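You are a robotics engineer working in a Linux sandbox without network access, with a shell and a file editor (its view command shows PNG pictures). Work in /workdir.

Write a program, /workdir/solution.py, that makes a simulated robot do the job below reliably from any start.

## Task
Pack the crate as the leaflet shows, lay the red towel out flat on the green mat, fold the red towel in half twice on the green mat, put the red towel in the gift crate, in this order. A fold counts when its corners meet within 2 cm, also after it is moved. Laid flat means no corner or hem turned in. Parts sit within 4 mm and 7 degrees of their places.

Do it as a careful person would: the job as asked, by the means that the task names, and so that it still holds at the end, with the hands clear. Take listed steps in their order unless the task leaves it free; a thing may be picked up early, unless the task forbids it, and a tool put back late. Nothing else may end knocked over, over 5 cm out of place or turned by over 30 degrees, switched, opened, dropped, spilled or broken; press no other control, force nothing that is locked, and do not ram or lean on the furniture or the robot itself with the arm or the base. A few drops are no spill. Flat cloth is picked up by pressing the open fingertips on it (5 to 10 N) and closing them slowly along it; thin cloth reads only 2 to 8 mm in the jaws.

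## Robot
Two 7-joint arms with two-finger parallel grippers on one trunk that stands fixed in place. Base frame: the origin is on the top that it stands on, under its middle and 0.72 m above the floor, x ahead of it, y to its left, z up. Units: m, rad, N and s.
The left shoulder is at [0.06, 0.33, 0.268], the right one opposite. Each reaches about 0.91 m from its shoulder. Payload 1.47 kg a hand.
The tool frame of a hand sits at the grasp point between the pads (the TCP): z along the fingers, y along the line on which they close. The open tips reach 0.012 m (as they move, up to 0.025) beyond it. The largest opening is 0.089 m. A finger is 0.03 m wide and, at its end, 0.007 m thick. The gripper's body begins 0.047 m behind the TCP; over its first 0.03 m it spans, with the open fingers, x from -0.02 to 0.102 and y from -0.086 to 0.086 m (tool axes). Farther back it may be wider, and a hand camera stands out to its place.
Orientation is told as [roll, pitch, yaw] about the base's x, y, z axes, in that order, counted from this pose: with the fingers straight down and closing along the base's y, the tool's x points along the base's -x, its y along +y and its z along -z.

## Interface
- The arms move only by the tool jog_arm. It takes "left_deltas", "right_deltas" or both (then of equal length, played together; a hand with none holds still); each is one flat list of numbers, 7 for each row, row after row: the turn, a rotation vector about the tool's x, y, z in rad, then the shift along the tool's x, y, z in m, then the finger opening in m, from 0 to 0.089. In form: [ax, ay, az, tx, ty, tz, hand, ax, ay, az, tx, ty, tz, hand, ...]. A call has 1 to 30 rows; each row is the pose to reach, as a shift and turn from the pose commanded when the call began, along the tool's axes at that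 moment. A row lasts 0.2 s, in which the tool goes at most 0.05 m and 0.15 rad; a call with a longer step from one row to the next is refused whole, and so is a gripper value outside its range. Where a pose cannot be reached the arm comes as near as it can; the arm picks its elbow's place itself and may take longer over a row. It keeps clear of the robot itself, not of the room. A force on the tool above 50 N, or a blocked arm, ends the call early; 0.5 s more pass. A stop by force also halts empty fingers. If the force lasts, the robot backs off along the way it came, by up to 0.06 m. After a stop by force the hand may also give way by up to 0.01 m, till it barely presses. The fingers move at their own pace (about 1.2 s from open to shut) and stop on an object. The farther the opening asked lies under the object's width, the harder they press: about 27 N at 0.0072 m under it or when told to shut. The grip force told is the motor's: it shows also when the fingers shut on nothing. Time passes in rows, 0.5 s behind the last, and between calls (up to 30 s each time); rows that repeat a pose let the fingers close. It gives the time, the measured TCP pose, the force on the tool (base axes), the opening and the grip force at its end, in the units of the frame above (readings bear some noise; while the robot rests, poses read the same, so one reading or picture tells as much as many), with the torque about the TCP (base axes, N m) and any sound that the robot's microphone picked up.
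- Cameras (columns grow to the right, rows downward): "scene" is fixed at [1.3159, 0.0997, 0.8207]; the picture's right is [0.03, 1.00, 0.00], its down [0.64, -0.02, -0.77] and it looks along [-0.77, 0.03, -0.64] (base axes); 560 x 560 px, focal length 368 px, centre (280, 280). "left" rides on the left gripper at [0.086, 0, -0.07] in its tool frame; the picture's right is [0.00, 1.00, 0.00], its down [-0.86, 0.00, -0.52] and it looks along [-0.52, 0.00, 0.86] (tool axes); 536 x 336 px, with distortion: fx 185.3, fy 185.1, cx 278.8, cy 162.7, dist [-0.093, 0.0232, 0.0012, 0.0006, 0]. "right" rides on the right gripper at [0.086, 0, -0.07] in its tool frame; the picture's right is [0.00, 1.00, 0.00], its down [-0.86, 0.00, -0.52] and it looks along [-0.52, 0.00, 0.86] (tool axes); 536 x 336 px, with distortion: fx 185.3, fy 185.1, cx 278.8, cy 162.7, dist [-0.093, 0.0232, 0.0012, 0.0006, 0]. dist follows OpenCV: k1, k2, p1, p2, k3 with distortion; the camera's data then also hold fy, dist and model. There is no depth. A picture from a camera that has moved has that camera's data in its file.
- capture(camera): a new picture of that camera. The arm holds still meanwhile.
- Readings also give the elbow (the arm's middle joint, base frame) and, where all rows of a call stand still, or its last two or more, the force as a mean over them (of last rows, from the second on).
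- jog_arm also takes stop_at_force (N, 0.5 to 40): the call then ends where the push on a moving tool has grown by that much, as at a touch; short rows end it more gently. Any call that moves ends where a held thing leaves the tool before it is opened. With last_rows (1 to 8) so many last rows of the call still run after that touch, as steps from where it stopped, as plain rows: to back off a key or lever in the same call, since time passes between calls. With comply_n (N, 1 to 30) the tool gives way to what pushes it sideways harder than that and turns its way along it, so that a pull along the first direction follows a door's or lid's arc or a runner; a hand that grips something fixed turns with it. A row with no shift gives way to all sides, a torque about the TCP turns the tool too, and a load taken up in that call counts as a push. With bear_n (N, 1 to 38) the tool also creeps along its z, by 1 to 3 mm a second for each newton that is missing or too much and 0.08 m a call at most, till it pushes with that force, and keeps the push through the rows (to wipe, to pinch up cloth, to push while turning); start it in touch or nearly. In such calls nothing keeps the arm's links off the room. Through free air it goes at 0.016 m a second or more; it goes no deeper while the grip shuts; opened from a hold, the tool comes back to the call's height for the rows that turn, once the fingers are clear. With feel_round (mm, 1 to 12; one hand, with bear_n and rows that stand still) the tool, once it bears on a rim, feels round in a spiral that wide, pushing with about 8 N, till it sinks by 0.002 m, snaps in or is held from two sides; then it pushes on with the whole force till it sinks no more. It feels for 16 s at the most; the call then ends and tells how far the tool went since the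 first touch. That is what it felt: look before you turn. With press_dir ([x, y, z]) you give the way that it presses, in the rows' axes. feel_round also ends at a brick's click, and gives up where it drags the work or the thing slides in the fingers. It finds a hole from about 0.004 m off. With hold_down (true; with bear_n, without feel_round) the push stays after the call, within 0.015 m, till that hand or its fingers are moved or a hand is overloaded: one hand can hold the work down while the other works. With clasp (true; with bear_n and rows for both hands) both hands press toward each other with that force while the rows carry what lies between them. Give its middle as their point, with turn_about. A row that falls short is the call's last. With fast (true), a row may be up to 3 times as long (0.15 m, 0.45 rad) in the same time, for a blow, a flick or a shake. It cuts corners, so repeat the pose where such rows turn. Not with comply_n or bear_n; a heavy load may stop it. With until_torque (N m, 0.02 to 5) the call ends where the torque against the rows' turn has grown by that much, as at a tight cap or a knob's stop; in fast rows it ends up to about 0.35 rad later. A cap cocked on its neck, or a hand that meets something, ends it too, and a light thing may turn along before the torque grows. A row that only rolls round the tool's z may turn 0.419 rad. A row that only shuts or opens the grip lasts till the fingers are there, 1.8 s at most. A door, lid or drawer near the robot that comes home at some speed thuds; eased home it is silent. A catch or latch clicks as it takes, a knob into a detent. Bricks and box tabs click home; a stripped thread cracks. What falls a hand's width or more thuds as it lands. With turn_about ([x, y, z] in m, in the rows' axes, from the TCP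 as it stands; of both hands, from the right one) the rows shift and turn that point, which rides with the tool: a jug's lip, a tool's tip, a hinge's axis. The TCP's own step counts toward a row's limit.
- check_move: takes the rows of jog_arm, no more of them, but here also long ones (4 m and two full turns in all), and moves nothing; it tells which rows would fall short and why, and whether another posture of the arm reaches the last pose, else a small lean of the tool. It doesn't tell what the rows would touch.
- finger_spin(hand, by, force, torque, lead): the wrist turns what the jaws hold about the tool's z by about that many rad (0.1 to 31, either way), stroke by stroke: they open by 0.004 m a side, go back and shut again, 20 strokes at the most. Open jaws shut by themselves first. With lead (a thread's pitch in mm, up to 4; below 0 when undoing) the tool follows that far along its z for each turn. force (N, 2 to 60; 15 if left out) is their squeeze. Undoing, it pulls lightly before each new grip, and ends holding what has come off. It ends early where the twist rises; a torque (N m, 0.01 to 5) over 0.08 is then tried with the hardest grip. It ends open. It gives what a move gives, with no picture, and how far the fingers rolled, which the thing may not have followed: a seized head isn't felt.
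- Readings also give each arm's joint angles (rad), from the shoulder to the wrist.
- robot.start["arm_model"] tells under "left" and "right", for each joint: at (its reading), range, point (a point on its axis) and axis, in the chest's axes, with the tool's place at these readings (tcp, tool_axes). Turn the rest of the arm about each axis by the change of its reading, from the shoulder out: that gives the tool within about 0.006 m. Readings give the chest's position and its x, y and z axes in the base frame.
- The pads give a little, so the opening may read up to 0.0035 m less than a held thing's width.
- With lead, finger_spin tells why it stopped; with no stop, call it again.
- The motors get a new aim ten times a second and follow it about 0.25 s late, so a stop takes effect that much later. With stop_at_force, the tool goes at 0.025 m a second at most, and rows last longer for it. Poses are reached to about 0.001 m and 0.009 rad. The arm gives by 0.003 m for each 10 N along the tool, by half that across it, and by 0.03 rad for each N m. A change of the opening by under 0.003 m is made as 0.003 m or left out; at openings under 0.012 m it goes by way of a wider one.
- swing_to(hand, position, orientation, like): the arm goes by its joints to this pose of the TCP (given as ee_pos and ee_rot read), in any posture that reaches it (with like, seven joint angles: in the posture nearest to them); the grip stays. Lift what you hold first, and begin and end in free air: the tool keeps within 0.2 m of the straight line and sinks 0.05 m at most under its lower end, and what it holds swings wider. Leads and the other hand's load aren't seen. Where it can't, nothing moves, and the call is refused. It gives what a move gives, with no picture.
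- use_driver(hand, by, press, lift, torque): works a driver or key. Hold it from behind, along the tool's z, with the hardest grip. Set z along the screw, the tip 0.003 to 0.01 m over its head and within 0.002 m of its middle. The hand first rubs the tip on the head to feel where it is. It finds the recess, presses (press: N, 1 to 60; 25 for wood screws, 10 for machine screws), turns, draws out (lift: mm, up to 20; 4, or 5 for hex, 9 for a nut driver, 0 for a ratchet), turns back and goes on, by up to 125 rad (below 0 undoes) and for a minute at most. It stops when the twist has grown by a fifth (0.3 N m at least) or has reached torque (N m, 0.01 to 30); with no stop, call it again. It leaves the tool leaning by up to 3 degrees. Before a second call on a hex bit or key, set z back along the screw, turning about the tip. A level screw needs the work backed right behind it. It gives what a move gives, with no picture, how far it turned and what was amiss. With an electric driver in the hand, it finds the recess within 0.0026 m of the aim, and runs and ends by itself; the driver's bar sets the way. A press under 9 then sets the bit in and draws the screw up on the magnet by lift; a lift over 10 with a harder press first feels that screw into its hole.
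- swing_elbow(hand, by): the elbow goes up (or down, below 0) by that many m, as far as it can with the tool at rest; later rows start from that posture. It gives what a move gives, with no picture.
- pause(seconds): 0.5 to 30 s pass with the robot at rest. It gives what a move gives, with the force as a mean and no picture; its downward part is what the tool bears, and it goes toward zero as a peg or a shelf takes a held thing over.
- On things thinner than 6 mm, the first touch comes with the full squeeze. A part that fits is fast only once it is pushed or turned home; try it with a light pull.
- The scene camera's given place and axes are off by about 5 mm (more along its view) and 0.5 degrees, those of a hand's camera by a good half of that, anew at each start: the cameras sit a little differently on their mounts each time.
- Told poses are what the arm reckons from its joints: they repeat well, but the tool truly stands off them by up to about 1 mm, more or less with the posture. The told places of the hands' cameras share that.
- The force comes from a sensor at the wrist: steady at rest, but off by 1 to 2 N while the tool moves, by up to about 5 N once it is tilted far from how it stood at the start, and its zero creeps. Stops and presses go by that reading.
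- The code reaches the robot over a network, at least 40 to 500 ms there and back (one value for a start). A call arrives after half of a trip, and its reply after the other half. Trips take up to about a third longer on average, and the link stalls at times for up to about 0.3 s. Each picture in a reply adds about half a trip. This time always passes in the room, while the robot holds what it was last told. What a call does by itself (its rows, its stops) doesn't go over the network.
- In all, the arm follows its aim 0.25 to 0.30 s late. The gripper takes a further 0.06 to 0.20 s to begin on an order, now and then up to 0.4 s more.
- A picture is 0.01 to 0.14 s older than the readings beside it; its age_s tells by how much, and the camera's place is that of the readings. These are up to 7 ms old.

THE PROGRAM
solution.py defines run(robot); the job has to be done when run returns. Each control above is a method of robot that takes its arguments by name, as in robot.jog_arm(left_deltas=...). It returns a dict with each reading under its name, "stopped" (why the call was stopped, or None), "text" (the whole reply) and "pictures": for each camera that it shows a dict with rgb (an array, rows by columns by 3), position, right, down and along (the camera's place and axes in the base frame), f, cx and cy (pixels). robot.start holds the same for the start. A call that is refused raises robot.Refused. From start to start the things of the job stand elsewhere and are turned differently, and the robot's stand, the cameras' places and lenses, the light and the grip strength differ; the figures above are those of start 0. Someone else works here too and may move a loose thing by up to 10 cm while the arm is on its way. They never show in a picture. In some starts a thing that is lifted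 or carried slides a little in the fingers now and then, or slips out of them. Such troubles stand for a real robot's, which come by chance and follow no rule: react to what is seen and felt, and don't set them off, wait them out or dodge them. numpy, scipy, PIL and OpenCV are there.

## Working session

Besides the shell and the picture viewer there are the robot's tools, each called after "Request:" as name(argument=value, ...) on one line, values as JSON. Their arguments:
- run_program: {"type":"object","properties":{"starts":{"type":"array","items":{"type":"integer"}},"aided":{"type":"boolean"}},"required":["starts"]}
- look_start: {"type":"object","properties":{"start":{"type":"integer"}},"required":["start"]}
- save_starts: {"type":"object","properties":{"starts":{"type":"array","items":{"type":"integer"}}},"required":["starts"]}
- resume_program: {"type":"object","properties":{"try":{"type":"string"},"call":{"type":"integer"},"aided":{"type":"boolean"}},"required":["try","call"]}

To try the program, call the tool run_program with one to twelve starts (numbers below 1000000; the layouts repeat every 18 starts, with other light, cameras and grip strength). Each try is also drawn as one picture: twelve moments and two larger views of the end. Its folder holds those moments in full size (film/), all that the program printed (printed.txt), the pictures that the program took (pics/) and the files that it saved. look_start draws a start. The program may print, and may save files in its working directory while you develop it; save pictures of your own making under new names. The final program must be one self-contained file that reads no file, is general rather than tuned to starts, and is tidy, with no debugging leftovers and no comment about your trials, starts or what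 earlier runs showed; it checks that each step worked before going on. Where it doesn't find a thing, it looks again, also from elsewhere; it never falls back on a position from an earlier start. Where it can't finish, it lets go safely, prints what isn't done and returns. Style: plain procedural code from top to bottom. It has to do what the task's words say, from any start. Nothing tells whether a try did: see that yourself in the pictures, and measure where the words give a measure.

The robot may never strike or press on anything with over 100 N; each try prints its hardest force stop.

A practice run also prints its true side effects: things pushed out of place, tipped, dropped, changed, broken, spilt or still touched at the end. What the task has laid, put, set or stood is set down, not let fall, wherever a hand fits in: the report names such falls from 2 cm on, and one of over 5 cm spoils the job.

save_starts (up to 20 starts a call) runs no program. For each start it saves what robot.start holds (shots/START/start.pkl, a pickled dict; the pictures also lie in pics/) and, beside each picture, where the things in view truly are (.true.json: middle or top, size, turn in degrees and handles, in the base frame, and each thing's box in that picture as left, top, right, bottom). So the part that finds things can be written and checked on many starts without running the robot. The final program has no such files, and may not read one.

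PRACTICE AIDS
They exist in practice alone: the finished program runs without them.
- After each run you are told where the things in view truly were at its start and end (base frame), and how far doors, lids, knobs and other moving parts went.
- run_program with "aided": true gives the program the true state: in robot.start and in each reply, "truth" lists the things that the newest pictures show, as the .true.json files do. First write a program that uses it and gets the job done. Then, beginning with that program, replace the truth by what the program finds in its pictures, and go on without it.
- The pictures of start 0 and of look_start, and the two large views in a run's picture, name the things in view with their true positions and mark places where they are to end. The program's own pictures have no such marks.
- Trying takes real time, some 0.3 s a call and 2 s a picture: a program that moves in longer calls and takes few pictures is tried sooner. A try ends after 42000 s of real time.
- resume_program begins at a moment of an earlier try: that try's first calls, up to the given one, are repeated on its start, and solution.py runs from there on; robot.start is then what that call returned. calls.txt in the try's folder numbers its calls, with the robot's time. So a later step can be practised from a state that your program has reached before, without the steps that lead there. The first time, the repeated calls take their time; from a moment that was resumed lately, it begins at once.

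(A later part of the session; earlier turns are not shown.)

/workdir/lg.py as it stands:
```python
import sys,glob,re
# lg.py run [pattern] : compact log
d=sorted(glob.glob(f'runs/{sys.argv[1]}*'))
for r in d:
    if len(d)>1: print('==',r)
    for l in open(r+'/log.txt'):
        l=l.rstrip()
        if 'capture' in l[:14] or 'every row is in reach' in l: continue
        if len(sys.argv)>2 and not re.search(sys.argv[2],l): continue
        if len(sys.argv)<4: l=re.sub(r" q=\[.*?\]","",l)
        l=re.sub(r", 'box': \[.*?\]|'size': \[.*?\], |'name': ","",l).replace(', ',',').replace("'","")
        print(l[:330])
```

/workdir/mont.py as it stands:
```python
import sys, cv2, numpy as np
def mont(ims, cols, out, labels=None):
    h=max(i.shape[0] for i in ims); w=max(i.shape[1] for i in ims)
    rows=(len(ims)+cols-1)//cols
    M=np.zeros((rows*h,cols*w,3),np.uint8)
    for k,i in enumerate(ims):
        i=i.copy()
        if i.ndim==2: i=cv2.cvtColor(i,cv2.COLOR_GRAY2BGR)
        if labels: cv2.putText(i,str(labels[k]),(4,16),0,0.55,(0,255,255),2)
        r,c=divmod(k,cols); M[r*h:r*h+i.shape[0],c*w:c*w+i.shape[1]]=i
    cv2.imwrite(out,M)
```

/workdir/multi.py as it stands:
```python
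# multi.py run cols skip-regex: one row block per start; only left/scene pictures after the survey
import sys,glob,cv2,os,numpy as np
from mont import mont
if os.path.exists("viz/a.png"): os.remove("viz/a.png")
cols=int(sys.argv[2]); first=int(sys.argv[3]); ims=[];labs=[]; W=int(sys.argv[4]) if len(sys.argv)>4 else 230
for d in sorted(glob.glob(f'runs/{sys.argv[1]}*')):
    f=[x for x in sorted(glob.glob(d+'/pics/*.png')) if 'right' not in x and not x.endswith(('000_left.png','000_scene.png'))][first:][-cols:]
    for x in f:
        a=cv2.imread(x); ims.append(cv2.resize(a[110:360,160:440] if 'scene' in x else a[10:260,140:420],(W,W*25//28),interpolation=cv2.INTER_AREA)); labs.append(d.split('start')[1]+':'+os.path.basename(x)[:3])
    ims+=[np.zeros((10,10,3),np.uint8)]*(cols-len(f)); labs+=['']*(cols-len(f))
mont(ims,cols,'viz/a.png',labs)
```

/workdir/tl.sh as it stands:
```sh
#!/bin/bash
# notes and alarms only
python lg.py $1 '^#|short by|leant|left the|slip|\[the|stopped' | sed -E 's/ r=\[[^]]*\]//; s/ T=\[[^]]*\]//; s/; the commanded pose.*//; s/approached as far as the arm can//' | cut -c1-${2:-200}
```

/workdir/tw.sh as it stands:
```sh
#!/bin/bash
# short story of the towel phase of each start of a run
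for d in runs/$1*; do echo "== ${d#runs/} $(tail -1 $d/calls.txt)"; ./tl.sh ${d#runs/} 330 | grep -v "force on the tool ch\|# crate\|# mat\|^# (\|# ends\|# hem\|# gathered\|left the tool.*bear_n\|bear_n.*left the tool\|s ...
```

```bash
cd /workdir; ./tw.sh 071; python multi.py 071 12 8 140
```

```text
== 071_start1 623 1509.7 s jog_arm
# map 0.22| lowest (-235,-55,472) 0.283 0.13| taut 0.327 0.18| map 0.35| taut 0.240 0.14| map 0.24| taut 0.288 0.2| map 0.26| taut 0.258 0.14| TROUBLE no long hem came free 0.22| map 0.23| lowest (-199,4,444) 0.270 0.08| taut 0.313 0.17| map 0.37| taut 0.226 0.1| map 0.46| taut 0.319 0.12| map 0.68| spread (2,36,0) [0.307 0.260] 0.931 [0.005 0.012 0.01  0.009]| lowest (-186,-6,448) 0.319 0.1| taut 0.278 0.16| map 0.36| taut 0.246 0.15| map 0.28| taut 0.254 0.17| map 0.24| taut 0.259 0.19| TROUBLE no long hem came free 0.26| map 0.24| spread (-83,-27,0) [0.235 0.116] 0.959 [0.012 0.020 0.014 0.019]| lowest (-247,5,460) 0.223 0.09| taut 0.283 0.13| map 0.31| map 0.31| taut 0.366 0.16| map 0.48|501 l n=25 p=[0.323,0.174,0.321] w=0.003 g=6.6  [left hand out of reach,: row 10 (row 10: the arm would meet the other arm; short by 0.007 m and 0.0 rad),stops so far: 1,stopped in row 11 (l| TROUBLE the left arm could not go where it was sent 0.13| map 0.24| spread (46,11,0) [0.254 0.109] 0.94 [0.029 0.013 0.017 0.024]| lowest (-227,15,457) 0.317 0.11| taut 0.321 0.15| map 0.15| TROUBLE no corner of the towel lies free 0.15| map 0.18|570 l n=25 p=[0.376,0.206,0.379] w=0.003 g=3.4  [stops so far: 2,stopped in row 12 (left hand): the arm was blocked (hand on the other arm)| TROUBLE the left arm could not go where it was sent 0.12| map 0.25| lowest (-160,41,455) 0.411 0.11| taut 0.387 0.27| map 0.2| TROUBLE no corner of the towel lies free 0.2| FAILED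 Trouble(the towel could not be laid flat) [(run,6),(lay_out,1362)]|
== 071_start2 500 1041.0 s jog_arm
# map 0.24| lowest (-211,1,470) 0.401 0.13| taut 0.378 0.26| map 0.29| taut 0.220 0.15| map 0.31| taut 0.346 0.14| map 0.53|142 l n=25 p=[0.329,0.185,0.323] w=0.009 g=20.2  [left hand out of reach,: row 10 (row 10: the arm would meet the other arm; short by 0.007 m and 0.0 rad),stops so far: 1,stopped in row 11 (| TROUBLE the left arm could not go where it was sent 0.14| map 0.28| lowest (-205,46,422) 0.348 0.11| taut 0.376 0.21| map 0.43| taut 0.195 0.13| map 0.38| taut 0.262 0.16| map 0.2| taut 0.316 0.2| map 0.26|281 l n=25 p=[0.336,0.207,0.356] w=0.001 g=7.3  [left hand out of reach,: row 11 (row 11: the arm would meet the other arm; short by 0.03 m and 0.0 rad),stops so far: 2,stopped in row 12 (le| TROUBLE the left arm could not go where it was sent 0.14| map 0.3| lowest (-164,-28,449) 0.359 0.09| taut 0.340 0.19| map 0.28| TROUBLE no corner of the towel lies free 0.28| map 0.25| lowest (-123,61,440) 0.429 0.15| taut 0.410 0.2| map 0.25| taut 0.336 0.14| map 0.73| spread (-14,21,0) [0.386 0.215 ] 0.965 [0.002  0.008 0.007  0.005]| map 0.48| lowest (-129,-21,445) 0.389 0.08| taut 0.370 0.13| map 0.59| taut 0.400 0.16| FAILED Trouble(the towel could not be laid flat) [(run,6),(lay_out,1362)]|
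== 071_start3 376 743.8 s jog_arm
# map 0.22| TROUBLE the towel does not hang from the hand 0.11| map 0.15| lowest (-228,31,453) 0.223 0.1| taut 0.174 0.15|96 l n=15 p=[0.308,0.332,0.103] w=0.004 g=28.2  [stopped in row 12 (right hand): the held thing left the tool|96 r n=15 p=[0.414,0.157,0.112] w=0.0 g=20.9  [stopped in row 12 (right hand): the held thing left the tool| TROUBLE the towel could not be carried on 0.23| map 0.14| lowest (-101,3,431) 0.286 0.08| TROUBLE the hanging corner was missed 0.08| map 0.15| lowest (-188,-16,450) 0.321 0.09| taut 0.264 0.18|174 l n=5 p=[0.419,0.516,0.244] w=0.004 g=27.8  [stops so far: 1,stopped in row 5 (right hand): the arm was blocked|174 r n=5 p=[0.486,0.285,0.246] w=0.002 g=28.0  [stops so far: 1,stopped in row 5 (right hand): the arm was blocked| TROUBLE the towel could not be carried on 0.16| map 0.27| lowest (-179,-33,468) 0.402 0.12| taut 0.376 0.22| map 0.18| TROUBLE no corner of the towel lies free 0.18| map 0.2| TROUBLE the towel does not hang from the hand 0.11| map 0.16| lowest (-229,-34,440) 0.371 0.16| taut 0.353 0.25| map 0.2| taut 0.244 0.12| map 0.32| taut 0.356 0.18| map 0.57| FAILED Trouble(the towel could not be laid flat) [(run,6),(lay_out,1362)]|
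== 071_start4 134 293.8 s jog_arm
# map 0.23| TROUBLE the towel does not hang from the hand 0.1| map 0.15| lowest (-139,-49,472) 0.400 0.11| TROUBLE the hanging corner was missed 0.11| map 0.18| lowest (-215,13,518) 0.158 0.1|129 l n=18 p=[0.430,0.389,0.477] w=0.005 g=27.5  [right hand out of reach,: row 12 (row 12: the arm is stretched; short by 0.009 m and 0.122 rad)]|129 r n=18 p=[0.478,0.255,0.440] w=0.002 g=11.4  [right hand out of reach,: row 12 (row 12: the arm is stretched; short by 0.009 m and 0.122 rad)]| TROUBLE the towel could not be carried on 0.15|130 l n=25 p=[0.424,0.391,0.468] w=0.005 g=28.3  [right hand out of reach,: row 1 (row 1: the arm is stretched; short by 0.007 m and 0.035 rad)]|130 r n=25 p=[0.477,0.255,0.438] w=0.002 g=11.2  [right hand out of reach,: row 1 (row 1: the arm is stretched; short by 0.007 m and 0.035 rad)]|131 l n=25 p=[0.395,0.400,0.388] w=0.005 g=27.4  [right hand out of reach,: row 5 (row 5: the arm is stretched; short by 0.014 m and 0.052 rad)]|131 r n=25 p=[0.456,0.252,0.378] w=0.002 g=11.1  [right hand out of reach,: row 5 (row 5: the arm is stretched; short by 0.014 m and 0.052 rad)]|134 r n=14 p=[0.405,0.128,0.379] w=0.060 g=0.0  [right hand out of reach,: row 8 (row 8: joint 6 at its end (1 is at the shoulder); short by 0.012 m and 0.122 rad)]| FAILED Trouble(the right arm could not go where it was sent) [(run,6),(lay_out,1361),(put_down,1111),(stand_by,630)]|
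== 071_start6 477 1001.7 s jog_arm
# map 0.23| lowest (-212,-90,498) 0.388 0.12| TROUBLE the hanging corner was missed 0.12| map 0.17| lowest (-151,29,432) 0.334 0.12| taut 0.286 0.18| map 0.28| taut 0.388 0.14| map 0.48|140 l n=25 p=[0.443,0.168,0.142] w=0.001 g=28.3  [left hand out of reach,: row 3 (row 3: the arm would meet the other arm; short by 0.013 m and 0.0 rad)]| TROUBLE the left arm could not go where it was sent 0.43| map 0.31| lowest (-175,30,444) 0.247 0.09| taut 0.204 0.15| map 0.2|192 l n=12 p=[0.329,0.332,0.03] w=0.010 g=0.1 {bear_n: 7.0} [,stopped in row 12 (left hand): the force on the tool passed its limit at 62 N (the readings are from after the stop)| taut 0.223 0.14| map 0.2| taut 0.359 0.15| map 0.47|262 l n=24 p=[0.402,0.135,0.140] w=0.002 g=28.1  [left hand out of reach,: row 2 (row 2: the arm would meet the other arm; short by 0.005 m and 0.0 rad),]| TROUBLE the left arm could not go where it was sent 0.45| map 0.27| lowest (-257,51,422) 0.297 0.12| taut 0.255 0.15| map 0.35| taut 0.399 0.16| map 0.48| lowest (-143,78,417) 0.452 0.1| TROUBLE the hanging corner was missed 0.09| map 0.17| lowest (-183,41,424) 0.342 0.11| taut 0.304 0.16| map 0.21| taut 0.284 0.13| map 0.28| taut 0.294 0.14| FAILED Trouble(the towel could not be laid flat) [(run,6),(lay_out,1362)]|
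== 071_start8 475 1001.2 s jog_arm
# map 0.21| lowest (-159,-25,451) 0.317 0.12| taut 0.289 0.19| map 0.25| map 0.24| taut 0.279 0.12| map 0.44| taut 0.188 0.1| map 0.36| taut 0.342 0.19| map 0.34| lowest (-165,-102,489) 0.338 0.13| TROUBLE the hanging corner was missed 0.13| map 0.17| lowest (-236,10,448) 0.291 0.08| taut 0.267 0.15| map 0.22| taut 0.244 0.2| map 0.25| taut 0.302 0.17| map 0.54| spread (-14,-17,0) [0.336 0.201] 0.901 [0.015 0.004 0.028 0.012]| map 0.39|315 l n=25 p=[0.316,0.153,0.321] w=0.003 g=5.4  [left hand out of reach,: row 10 (row 10: the arm would meet the other arm; short by 0.008 m and 0.0 rad),,stopped in row 10 (right h| TROUBLE the left arm could not go where it was sent 0.21| map 0.33| lowest (-132,23,428) 0.438 0.09| taut 0.441 0.16| map 0.48| taut 0.210 0.11| map 0.57| taut 0.305 0.18| map 0.51| lowest (-202,-37,439) 0.434 0.1| taut 0.394 0.14| map 0.24| TROUBLE no corner of the towel lies free 0.24| map 0.26|470 l n=21 p=[0.326,0.138,0.151] w=0.088 g=0.1  [left hand out of reach,: row 17 (row 17: the arm would meet the other arm; short by 0.019 m and 0.14 rad),]| TROUBLE the left arm could not go where it was sent 0.26| FAILED Trouble(the towel could not be laid flat) [(run,6),(lay_out,1362)]|
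```

View /workdir/viz/a.png

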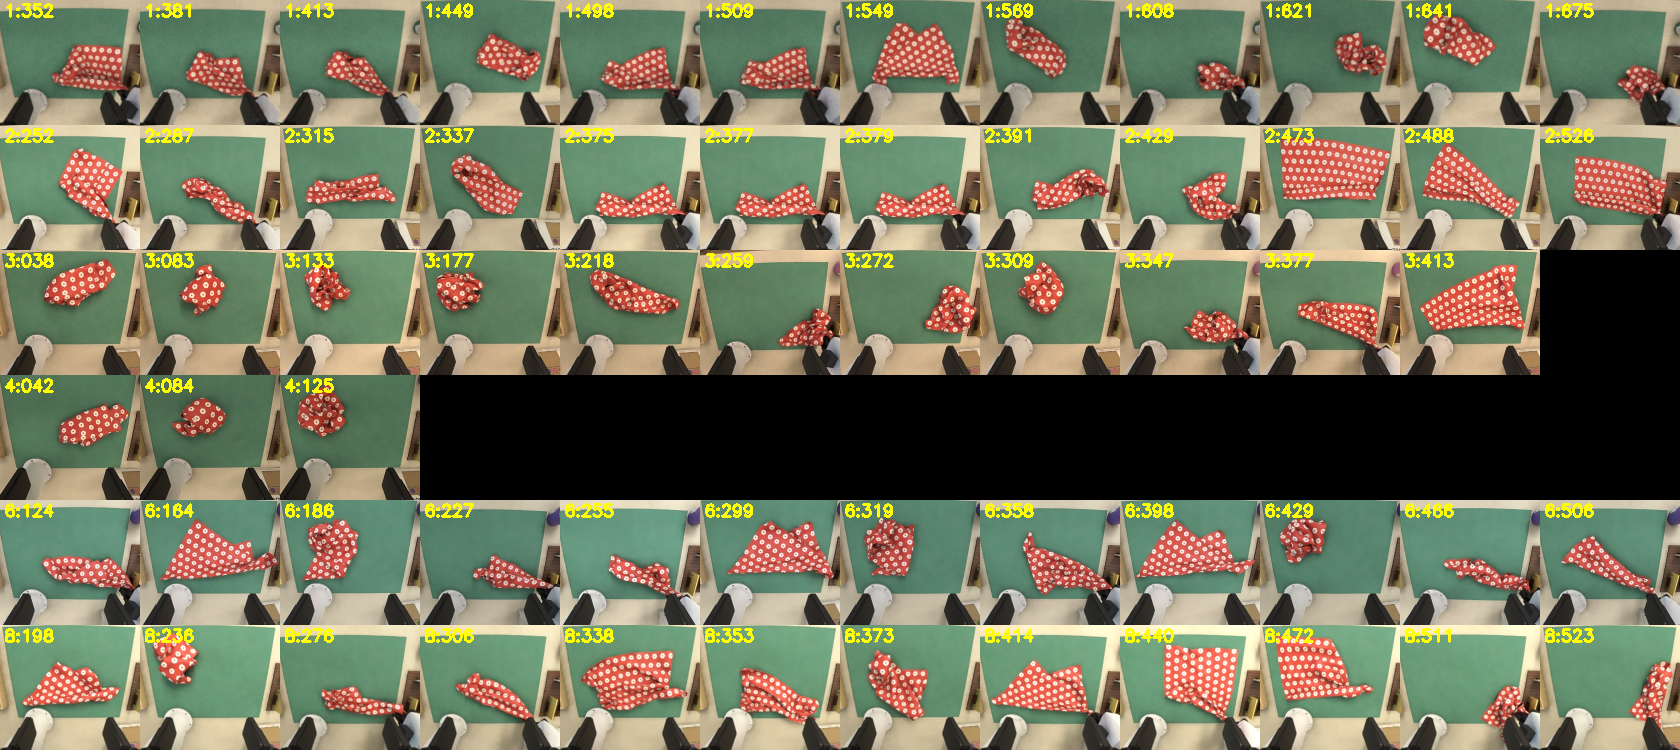

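```bash
cd /workdir; for s in 1 2 3 4 6 8; do python lg.py 071_start$s '^# (lowest|gathered|TROUBLE the (towel does not hang from the hand|hanging))' | head -2 | cut -c1-150; done; python - <<'E'
import cv2,glob
from mont import mont
f=[]
for s,a,b in ((4,1,7),(6,1,5),(1,1,3)):
    f+=sorted(glob.glob(f'runs/071_start{s}/pics/*right.png'))[2:][a-1:b]
mont([cv2.resize(cv2.imread(x)[:280,86:470],(240,175)) for x in f],8,'viz/a.png',[x[14:15]+':'+x[21:24] for x in f])
E
```

```text
# gathered left (131,77,2) 0.0045 5.0 ((-6,73,1) (129,78,5) (-54,39,42) (-112,74,1),0.2,0.07)
# lowest (-235,-55,472) 0.28328241551162686 ((-145,22,472) (-180,8,732) (-196,-53,662) (-215,8,435),0.13,0.779)
# gathered left (-159,73,2) 0.0043 7.3 ((-38,27,7) (35,-73,1) (-99,51,44) (-165,75,22),0.22,0.067)
# lowest (-211,1,470) 0.4016261569344289 ((-192,-1,620) (-214,28,431) (-153,-23,525) (-164,13,872),0.13,0.875)
# gathered left (66,28,2) 0.0064 12.9 ((-26,83,3) (61,23,3) (-83,45,49) (-169,108,1),0.19,0.086)
# TROUBLE the towel does not hang from the hand ((-136,-40,573) (-179,1,667) (-188,-45,682) (-184,59,534),0.11,0.734)
# gathered left (9,-38,2) 0.0112 23.0 ((-114,-5,4) (20,-41,8) (-141,9,47) (-226,45,1),0.21,0.084)
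# TROUBLE the towel does not hang from the hand ((-156,9,547) (-189,13,657) (-152,-59,652) (-205,24,531),0.1,0.728)
# gathered left (-59,85,2) 0.0044 7.4 ((51,61,1) (123,-24,1) (-5,54,64) (-74,87,18),0.2,0.067)
# lowest (-212,-90,498) 0.38814116568519474 ((-153,-18,629) (-221,7,441) (-162,-28,538) (-171,13,881),0.12,0.884)
# gathered left (-94,-6,2) 0.0043 21.6 ((4,-2,1) (77,-76,1) (-69,-44,29) (-130,-6,4),0.2,0.063)
# lowest (-159,-25,451) 0.31742231198456033 ((-211,47,523) (-152,15,429) (-74,15,608) (-190,24,796),0.12,0.799)
```

View /workdir/viz/a.png

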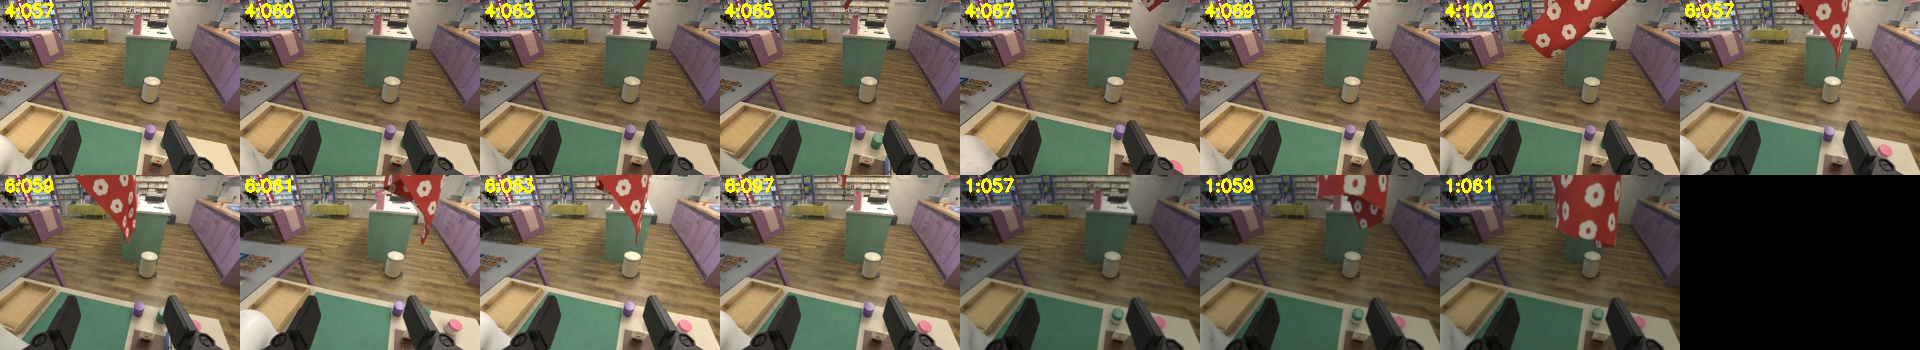

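```bash
cd /workdir; wc -l src/*.py dev/h.py; cat src/a_motion.py
```

```text
  262 src/a_motion.py
  206 src/b_vision.py
  130 src/c_things.py
  283 src/d_pack.py
  473 src/e_towel.py
   88 dev/h.py
 1442 total
"""Packs the gift crate, lays the towel flat, folds it twice and puts it into the crate."""
import cv2
import numpy as np
from scipy import ndimage
from scipy.optimize import least_squares
from scipy.spatial.transform import Rotation
from scipy.special import expit

UP = np.array([0.0, 0.0, 1.0])
DOWN_POSE = np.diag([-1.0, 1.0, -1.0])      # tool axes at roll = pitch = yaw = 0
CAMERA_AT = np.array([0.086, 0.0, -0.07])   # hand camera, in the tool frame
CAMERA_AXES = np.array([[0, 1, 0], [-0.8558, 0, -0.5173], [-0.5173, 0, 0.8558]]).T
HANDS = ("left", "right")
OPEN = 0.089
WRIST = 0.247          # how far the wrist lies behind the grasp point
SAFE_HEIGHT = 0.34     # of a hand that passes over the leaflet

state = {}      # the robot, its last readings, the openings asked and what was found so far


class Trouble(Exception):
    """A step could not be finished."""


# ---------------------------------------------------------------- geometry

def turn(vector):
    return cv2.Rodrigues(np.asarray(vector, float))[0]


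def turn_between(a, b):
    """Rotation vector, in base axes, that takes the axes a to the axes b."""
    return Rotation.from_matrix(b @ a.T).as_rotvec()


def along(angle):
    return np.array([np.cos(angle), np.sin(angle), 0.0])


def heading(vector):
    return np.arctan2(vector[1], vector[0])


def norm(vector):
    return float(np.linalg.norm(vector))


def unit(vector):
    return vector / max(norm(vector), 1e-9)


def wrap(angle, period=2 * np.pi):
    return (angle + period / 2) % period - period / 2


def at_height(point, z):
    return np.array([point[0], point[1], z])


def tool_axes(yaw, lean=(0, 0, 0)):
    """Fingers down at that yaw, then tipped toward the level vector lean by its length."""
    return turn(np.cross(lean, UP)) @ turn(yaw * UP) @ DOWN_POSE


def yaw_and_lean(axes):
    fingers = axes[:, 2]
    lean = unit(at_height(fingers, 0)) * np.arccos(np.clip(-fingers[2], -1, 1))
    return heading(-(turn(np.cross(UP, lean)) @ axes)[:, 0]), lean


# ---------------------------------------------------------------- moving the arms

def pose(hand):
    now = state["now"]
    axes = Rotation.from_euler("xyz", now[hand + "_ee_rot"]).as_matrix() @ DOWN_POSE
    return np.array(now[hand + "_ee_pos"]), axes


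def aim(hand):
    return state["aim"].get(hand) or pose(hand)


def opening(hand):
    return state["now"][hand + "_gripper_width"]


def grip_force(hand):
    return state["now"][hand + "_grip_force"]


def force(hand):
    return np.array(state["now"][hand + "_force"])


def wrench(hand):
    return np.array([state["now"][hand + "_force"], state["now"][hand + "_ft_torque"]])


def shoulder(hand):
    return state["shoulder"][hand]


def wrist_reach(hand, place, axes):
    return norm(place - WRIST * axes[:, 2] - shoulder(hand))


def cramped(hand, place, axes):
    """Whether a pose brings the wrist so near the shoulder that the elbow has to swing down."""
    return wrist_reach(hand, place, axes) < 0.2


def deltas(hand, rows):
    """Rows of (place, axes, opening) in the form that the arm takes; turns may pass half a round."""
    (here, axes), flat, last = aim(hand), [], np.zeros(3)
    for place, row_axes, width in rows:
        twist = axes.T @ turn_between(axes, row_axes)
        last = min(twist, twist - 2 * np.pi * unit(twist), key=lambda other: norm(other - last))
        flat += [*last, *(axes.T @ (place - here)), width]
    return {hand + "_deltas": [float(value) for value in flat]}


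def play(paths, **options):
    """Runs rows of (place, axes[, opening]) for one or both hands; tells whether it was stopped."""
    if any(cramped(hand, *row[:2]) and not cramped(hand, *aim(hand)) for hand in paths for row in paths[hand]):
        raise Trouble("a hand would come too near its own base")
    count = max(len(rows) for rows in paths.values())
    for first in range(0, count, 30):
        orders = {}
        for hand, rows in paths.items():
            part = []
            for row in (rows + rows[-1:] * count)[first:min(first + 30, count)]:
                if len(row) > 2:
                    state["asked"][hand] = row[2]
                part.append((*row[:2], state["asked"][hand]))
            orders.update(deltas(hand, part))
            state["aim"][hand] = part[-1][:2]
        state["now"] = state["robot"].jog_arm(**orders, **options)
        for hand in paths:
            follow_aim(hand, bool(state["now"]["stopped"] or "bear_n" in options))
        if state["now"]["stopped"] or "out of reach" in state["now"]["text"]:
            return True
    return False


def follow_aim(hand, lost):
    """Keeps track of the commanded pose, which the readings only show in coarse steps."""
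    (place, axes), (true_place, true_axes) = aim(hand), pose(hand)
    shift, twist = true_place - place, turn_between(axes, true_axes)
    lost = lost or norm(shift) > 0.01 or norm(twist) > 0.06
    share = 1.0 if lost else 0.2 if norm(force(hand)) < 1.5 else 0.0
    state["aim"][hand] = place + share * shift, turn(share * twist) @ axes


def line(start, end, step=0.04, count=None):
    shift, twist = end[0] - start[0], turn_between(start[1], end[1])
    count = count or int(max(norm(shift) / step, norm(twist) / 0.13)) + 1
    return [(start[0] + shift * k / count, turn(twist * k / count) @ start[1])
            for k in range(1, count + 1)]


def polar(hand, place, axes):
    """A pose about the shoulder. The yaw is counted so that the last joint never meets its stop."""
    out = place - shoulder(hand)
    bearing = heading(out)
    yaw, lean = yaw_and_lean(axes)
    return np.r_[norm(out[:2]), bearing, place[2], (yaw - bearing) % (2 * np.pi),
                 (turn(-bearing * UP) @ lean)[:2]]


def arc(hand, start, end, step=0.04):
    """Rows that lead round the arm's own base instead of past it."""
    a, b = polar(hand, *start), polar(hand, *end)
    wrist = np.pi - state["sense"][hand] * state["now"][hand + "_joint angles"][6]
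    a[3] = wrist + wrap(a[3] - wrist)
    for count in range(1, 300):
        rows = []
        for k in range(count + 1):
            reach, bearing, z, yaw, lean_x, lean_y = a + (b - a) * k / count
            rows.append((at_height(shoulder(hand) + reach * along(bearing), z),
                         tool_axes(yaw + bearing, turn(bearing * UP) @ [lean_x, lean_y, 0])))
        if all(norm(q[0] - p[0]) < step and norm(turn_between(p[1], q[1])) < 0.13
               for p, q in zip(rows, rows[1:])):
            return rows[1:]


def move(hand, place, axes=None, width=None, step=0.04, **options):
    if width is not None:
        state["asked"][hand] = width
    start = aim(hand)
    return play({hand: line(start, (place, start[1] if axes is None else axes), step)}, **options)


def travel(hand, place, axes, height, width=None):
    """Up to a clear height, round the base, and down to the place."""
    if width is not None:
        state["asked"][hand] = width
    mend_posture(hand)
    start = aim(hand)
    lifted = (at_height(start[0], max(height, start[0][2])), start[1])
    above = (at_height(place, max(height, place[2])), axes)
    rows = line(start, lifted) if height > start[0][2] + 0.002 else []
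    rows += arc(hand, lifted, above)
    rows += line(above, (place, axes)) if above[0][2] > place[2] + 0.002 else []
    if play({hand: rows}):
        raise Trouble(f"the {hand} arm could not go where it was sent")
    raise_elbow(hand)


def descend(hand, z, touch, step=0.005):
    """Straight down to z, or till the push has grown by touch; tells whether it met something."""
    place, axes = aim(hand)
    touched = move(hand, at_height(place, z), step=step, stop_at_force=touch)
    if touched:
        place, axes = line((place, axes), pose(hand), count=2)[0]
        state["aim"][hand] = at_height(place, pose(hand)[0][2]), axes
    return touched


def rise(hand, z):
    move(hand, at_height(aim(hand)[0], max(z, aim(hand)[0][2])))


def set_fingers(hand, width):
    play({hand: [(*aim(hand), width)]})


def can_reach(hand, place, axes):
    rows = arc(hand, aim(hand), (at_height(place, max(place[2], 0.15)), axes))
    rows = rows[::-1][::len(rows) // 10 + 1][::-1] + [(place, axes)]
    orders = deltas(hand, [(*row, state["asked"][hand]) for row in rows])
    return "short" not in state["robot"].check_move(**orders)["text"]


def wrist_turn(hand, place, yaw):
    """How far a yaw at that place turns the wrist from the middle of its range."""
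    return abs(wrap(yaw - heading(place - shoulder(hand)) - np.pi))


def raise_elbow(hand):
    """Brings an elbow that has swung out sideways back over the line from shoulder to wrist."""
    place, axes = pose(hand)
    sideways = np.cross(UP, unit(at_height(place - WRIST * axes[:, 2] - shoulder(hand), 0)))
    if abs((np.array(state["now"][hand + "_elbow"]) - shoulder(hand)) @ sideways) > 0.06:
        state["now"] = state["robot"].swing_elbow(hand=hand, by=0.3)
        follow_aim(hand, True)


def mend_posture(hand):
    """Turns back an upper arm that has swung round its shoulder: from there the elbow would sink."""
    if abs(state["now"][hand + "_joint angles"][2]) < np.pi / 2:
        return
    out = at_height(aim(hand)[0] - shoulder(hand), 0)
    rise(hand, 0.2)
    move(hand, aim(hand)[0] + max(0.0, 0.34 - norm(out)) * unit(out))
    now, joints = state["now"], state["now"][hand + "_joint angles"]
    like = [float(state["sense"][hand] * heading(out)), 0.0, 0.0, joints[3], 0.0, joints[5], joints[6]]
    try:
        state["now"] = state["robot"].swing_to(hand=hand, position=list(now[hand + "_ee_pos"]),
                                               orientation=list(now[hand + "_ee_rot"]), like=like)
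    except state["robot"].Refused:
        return
    follow_aim(hand, True)
```

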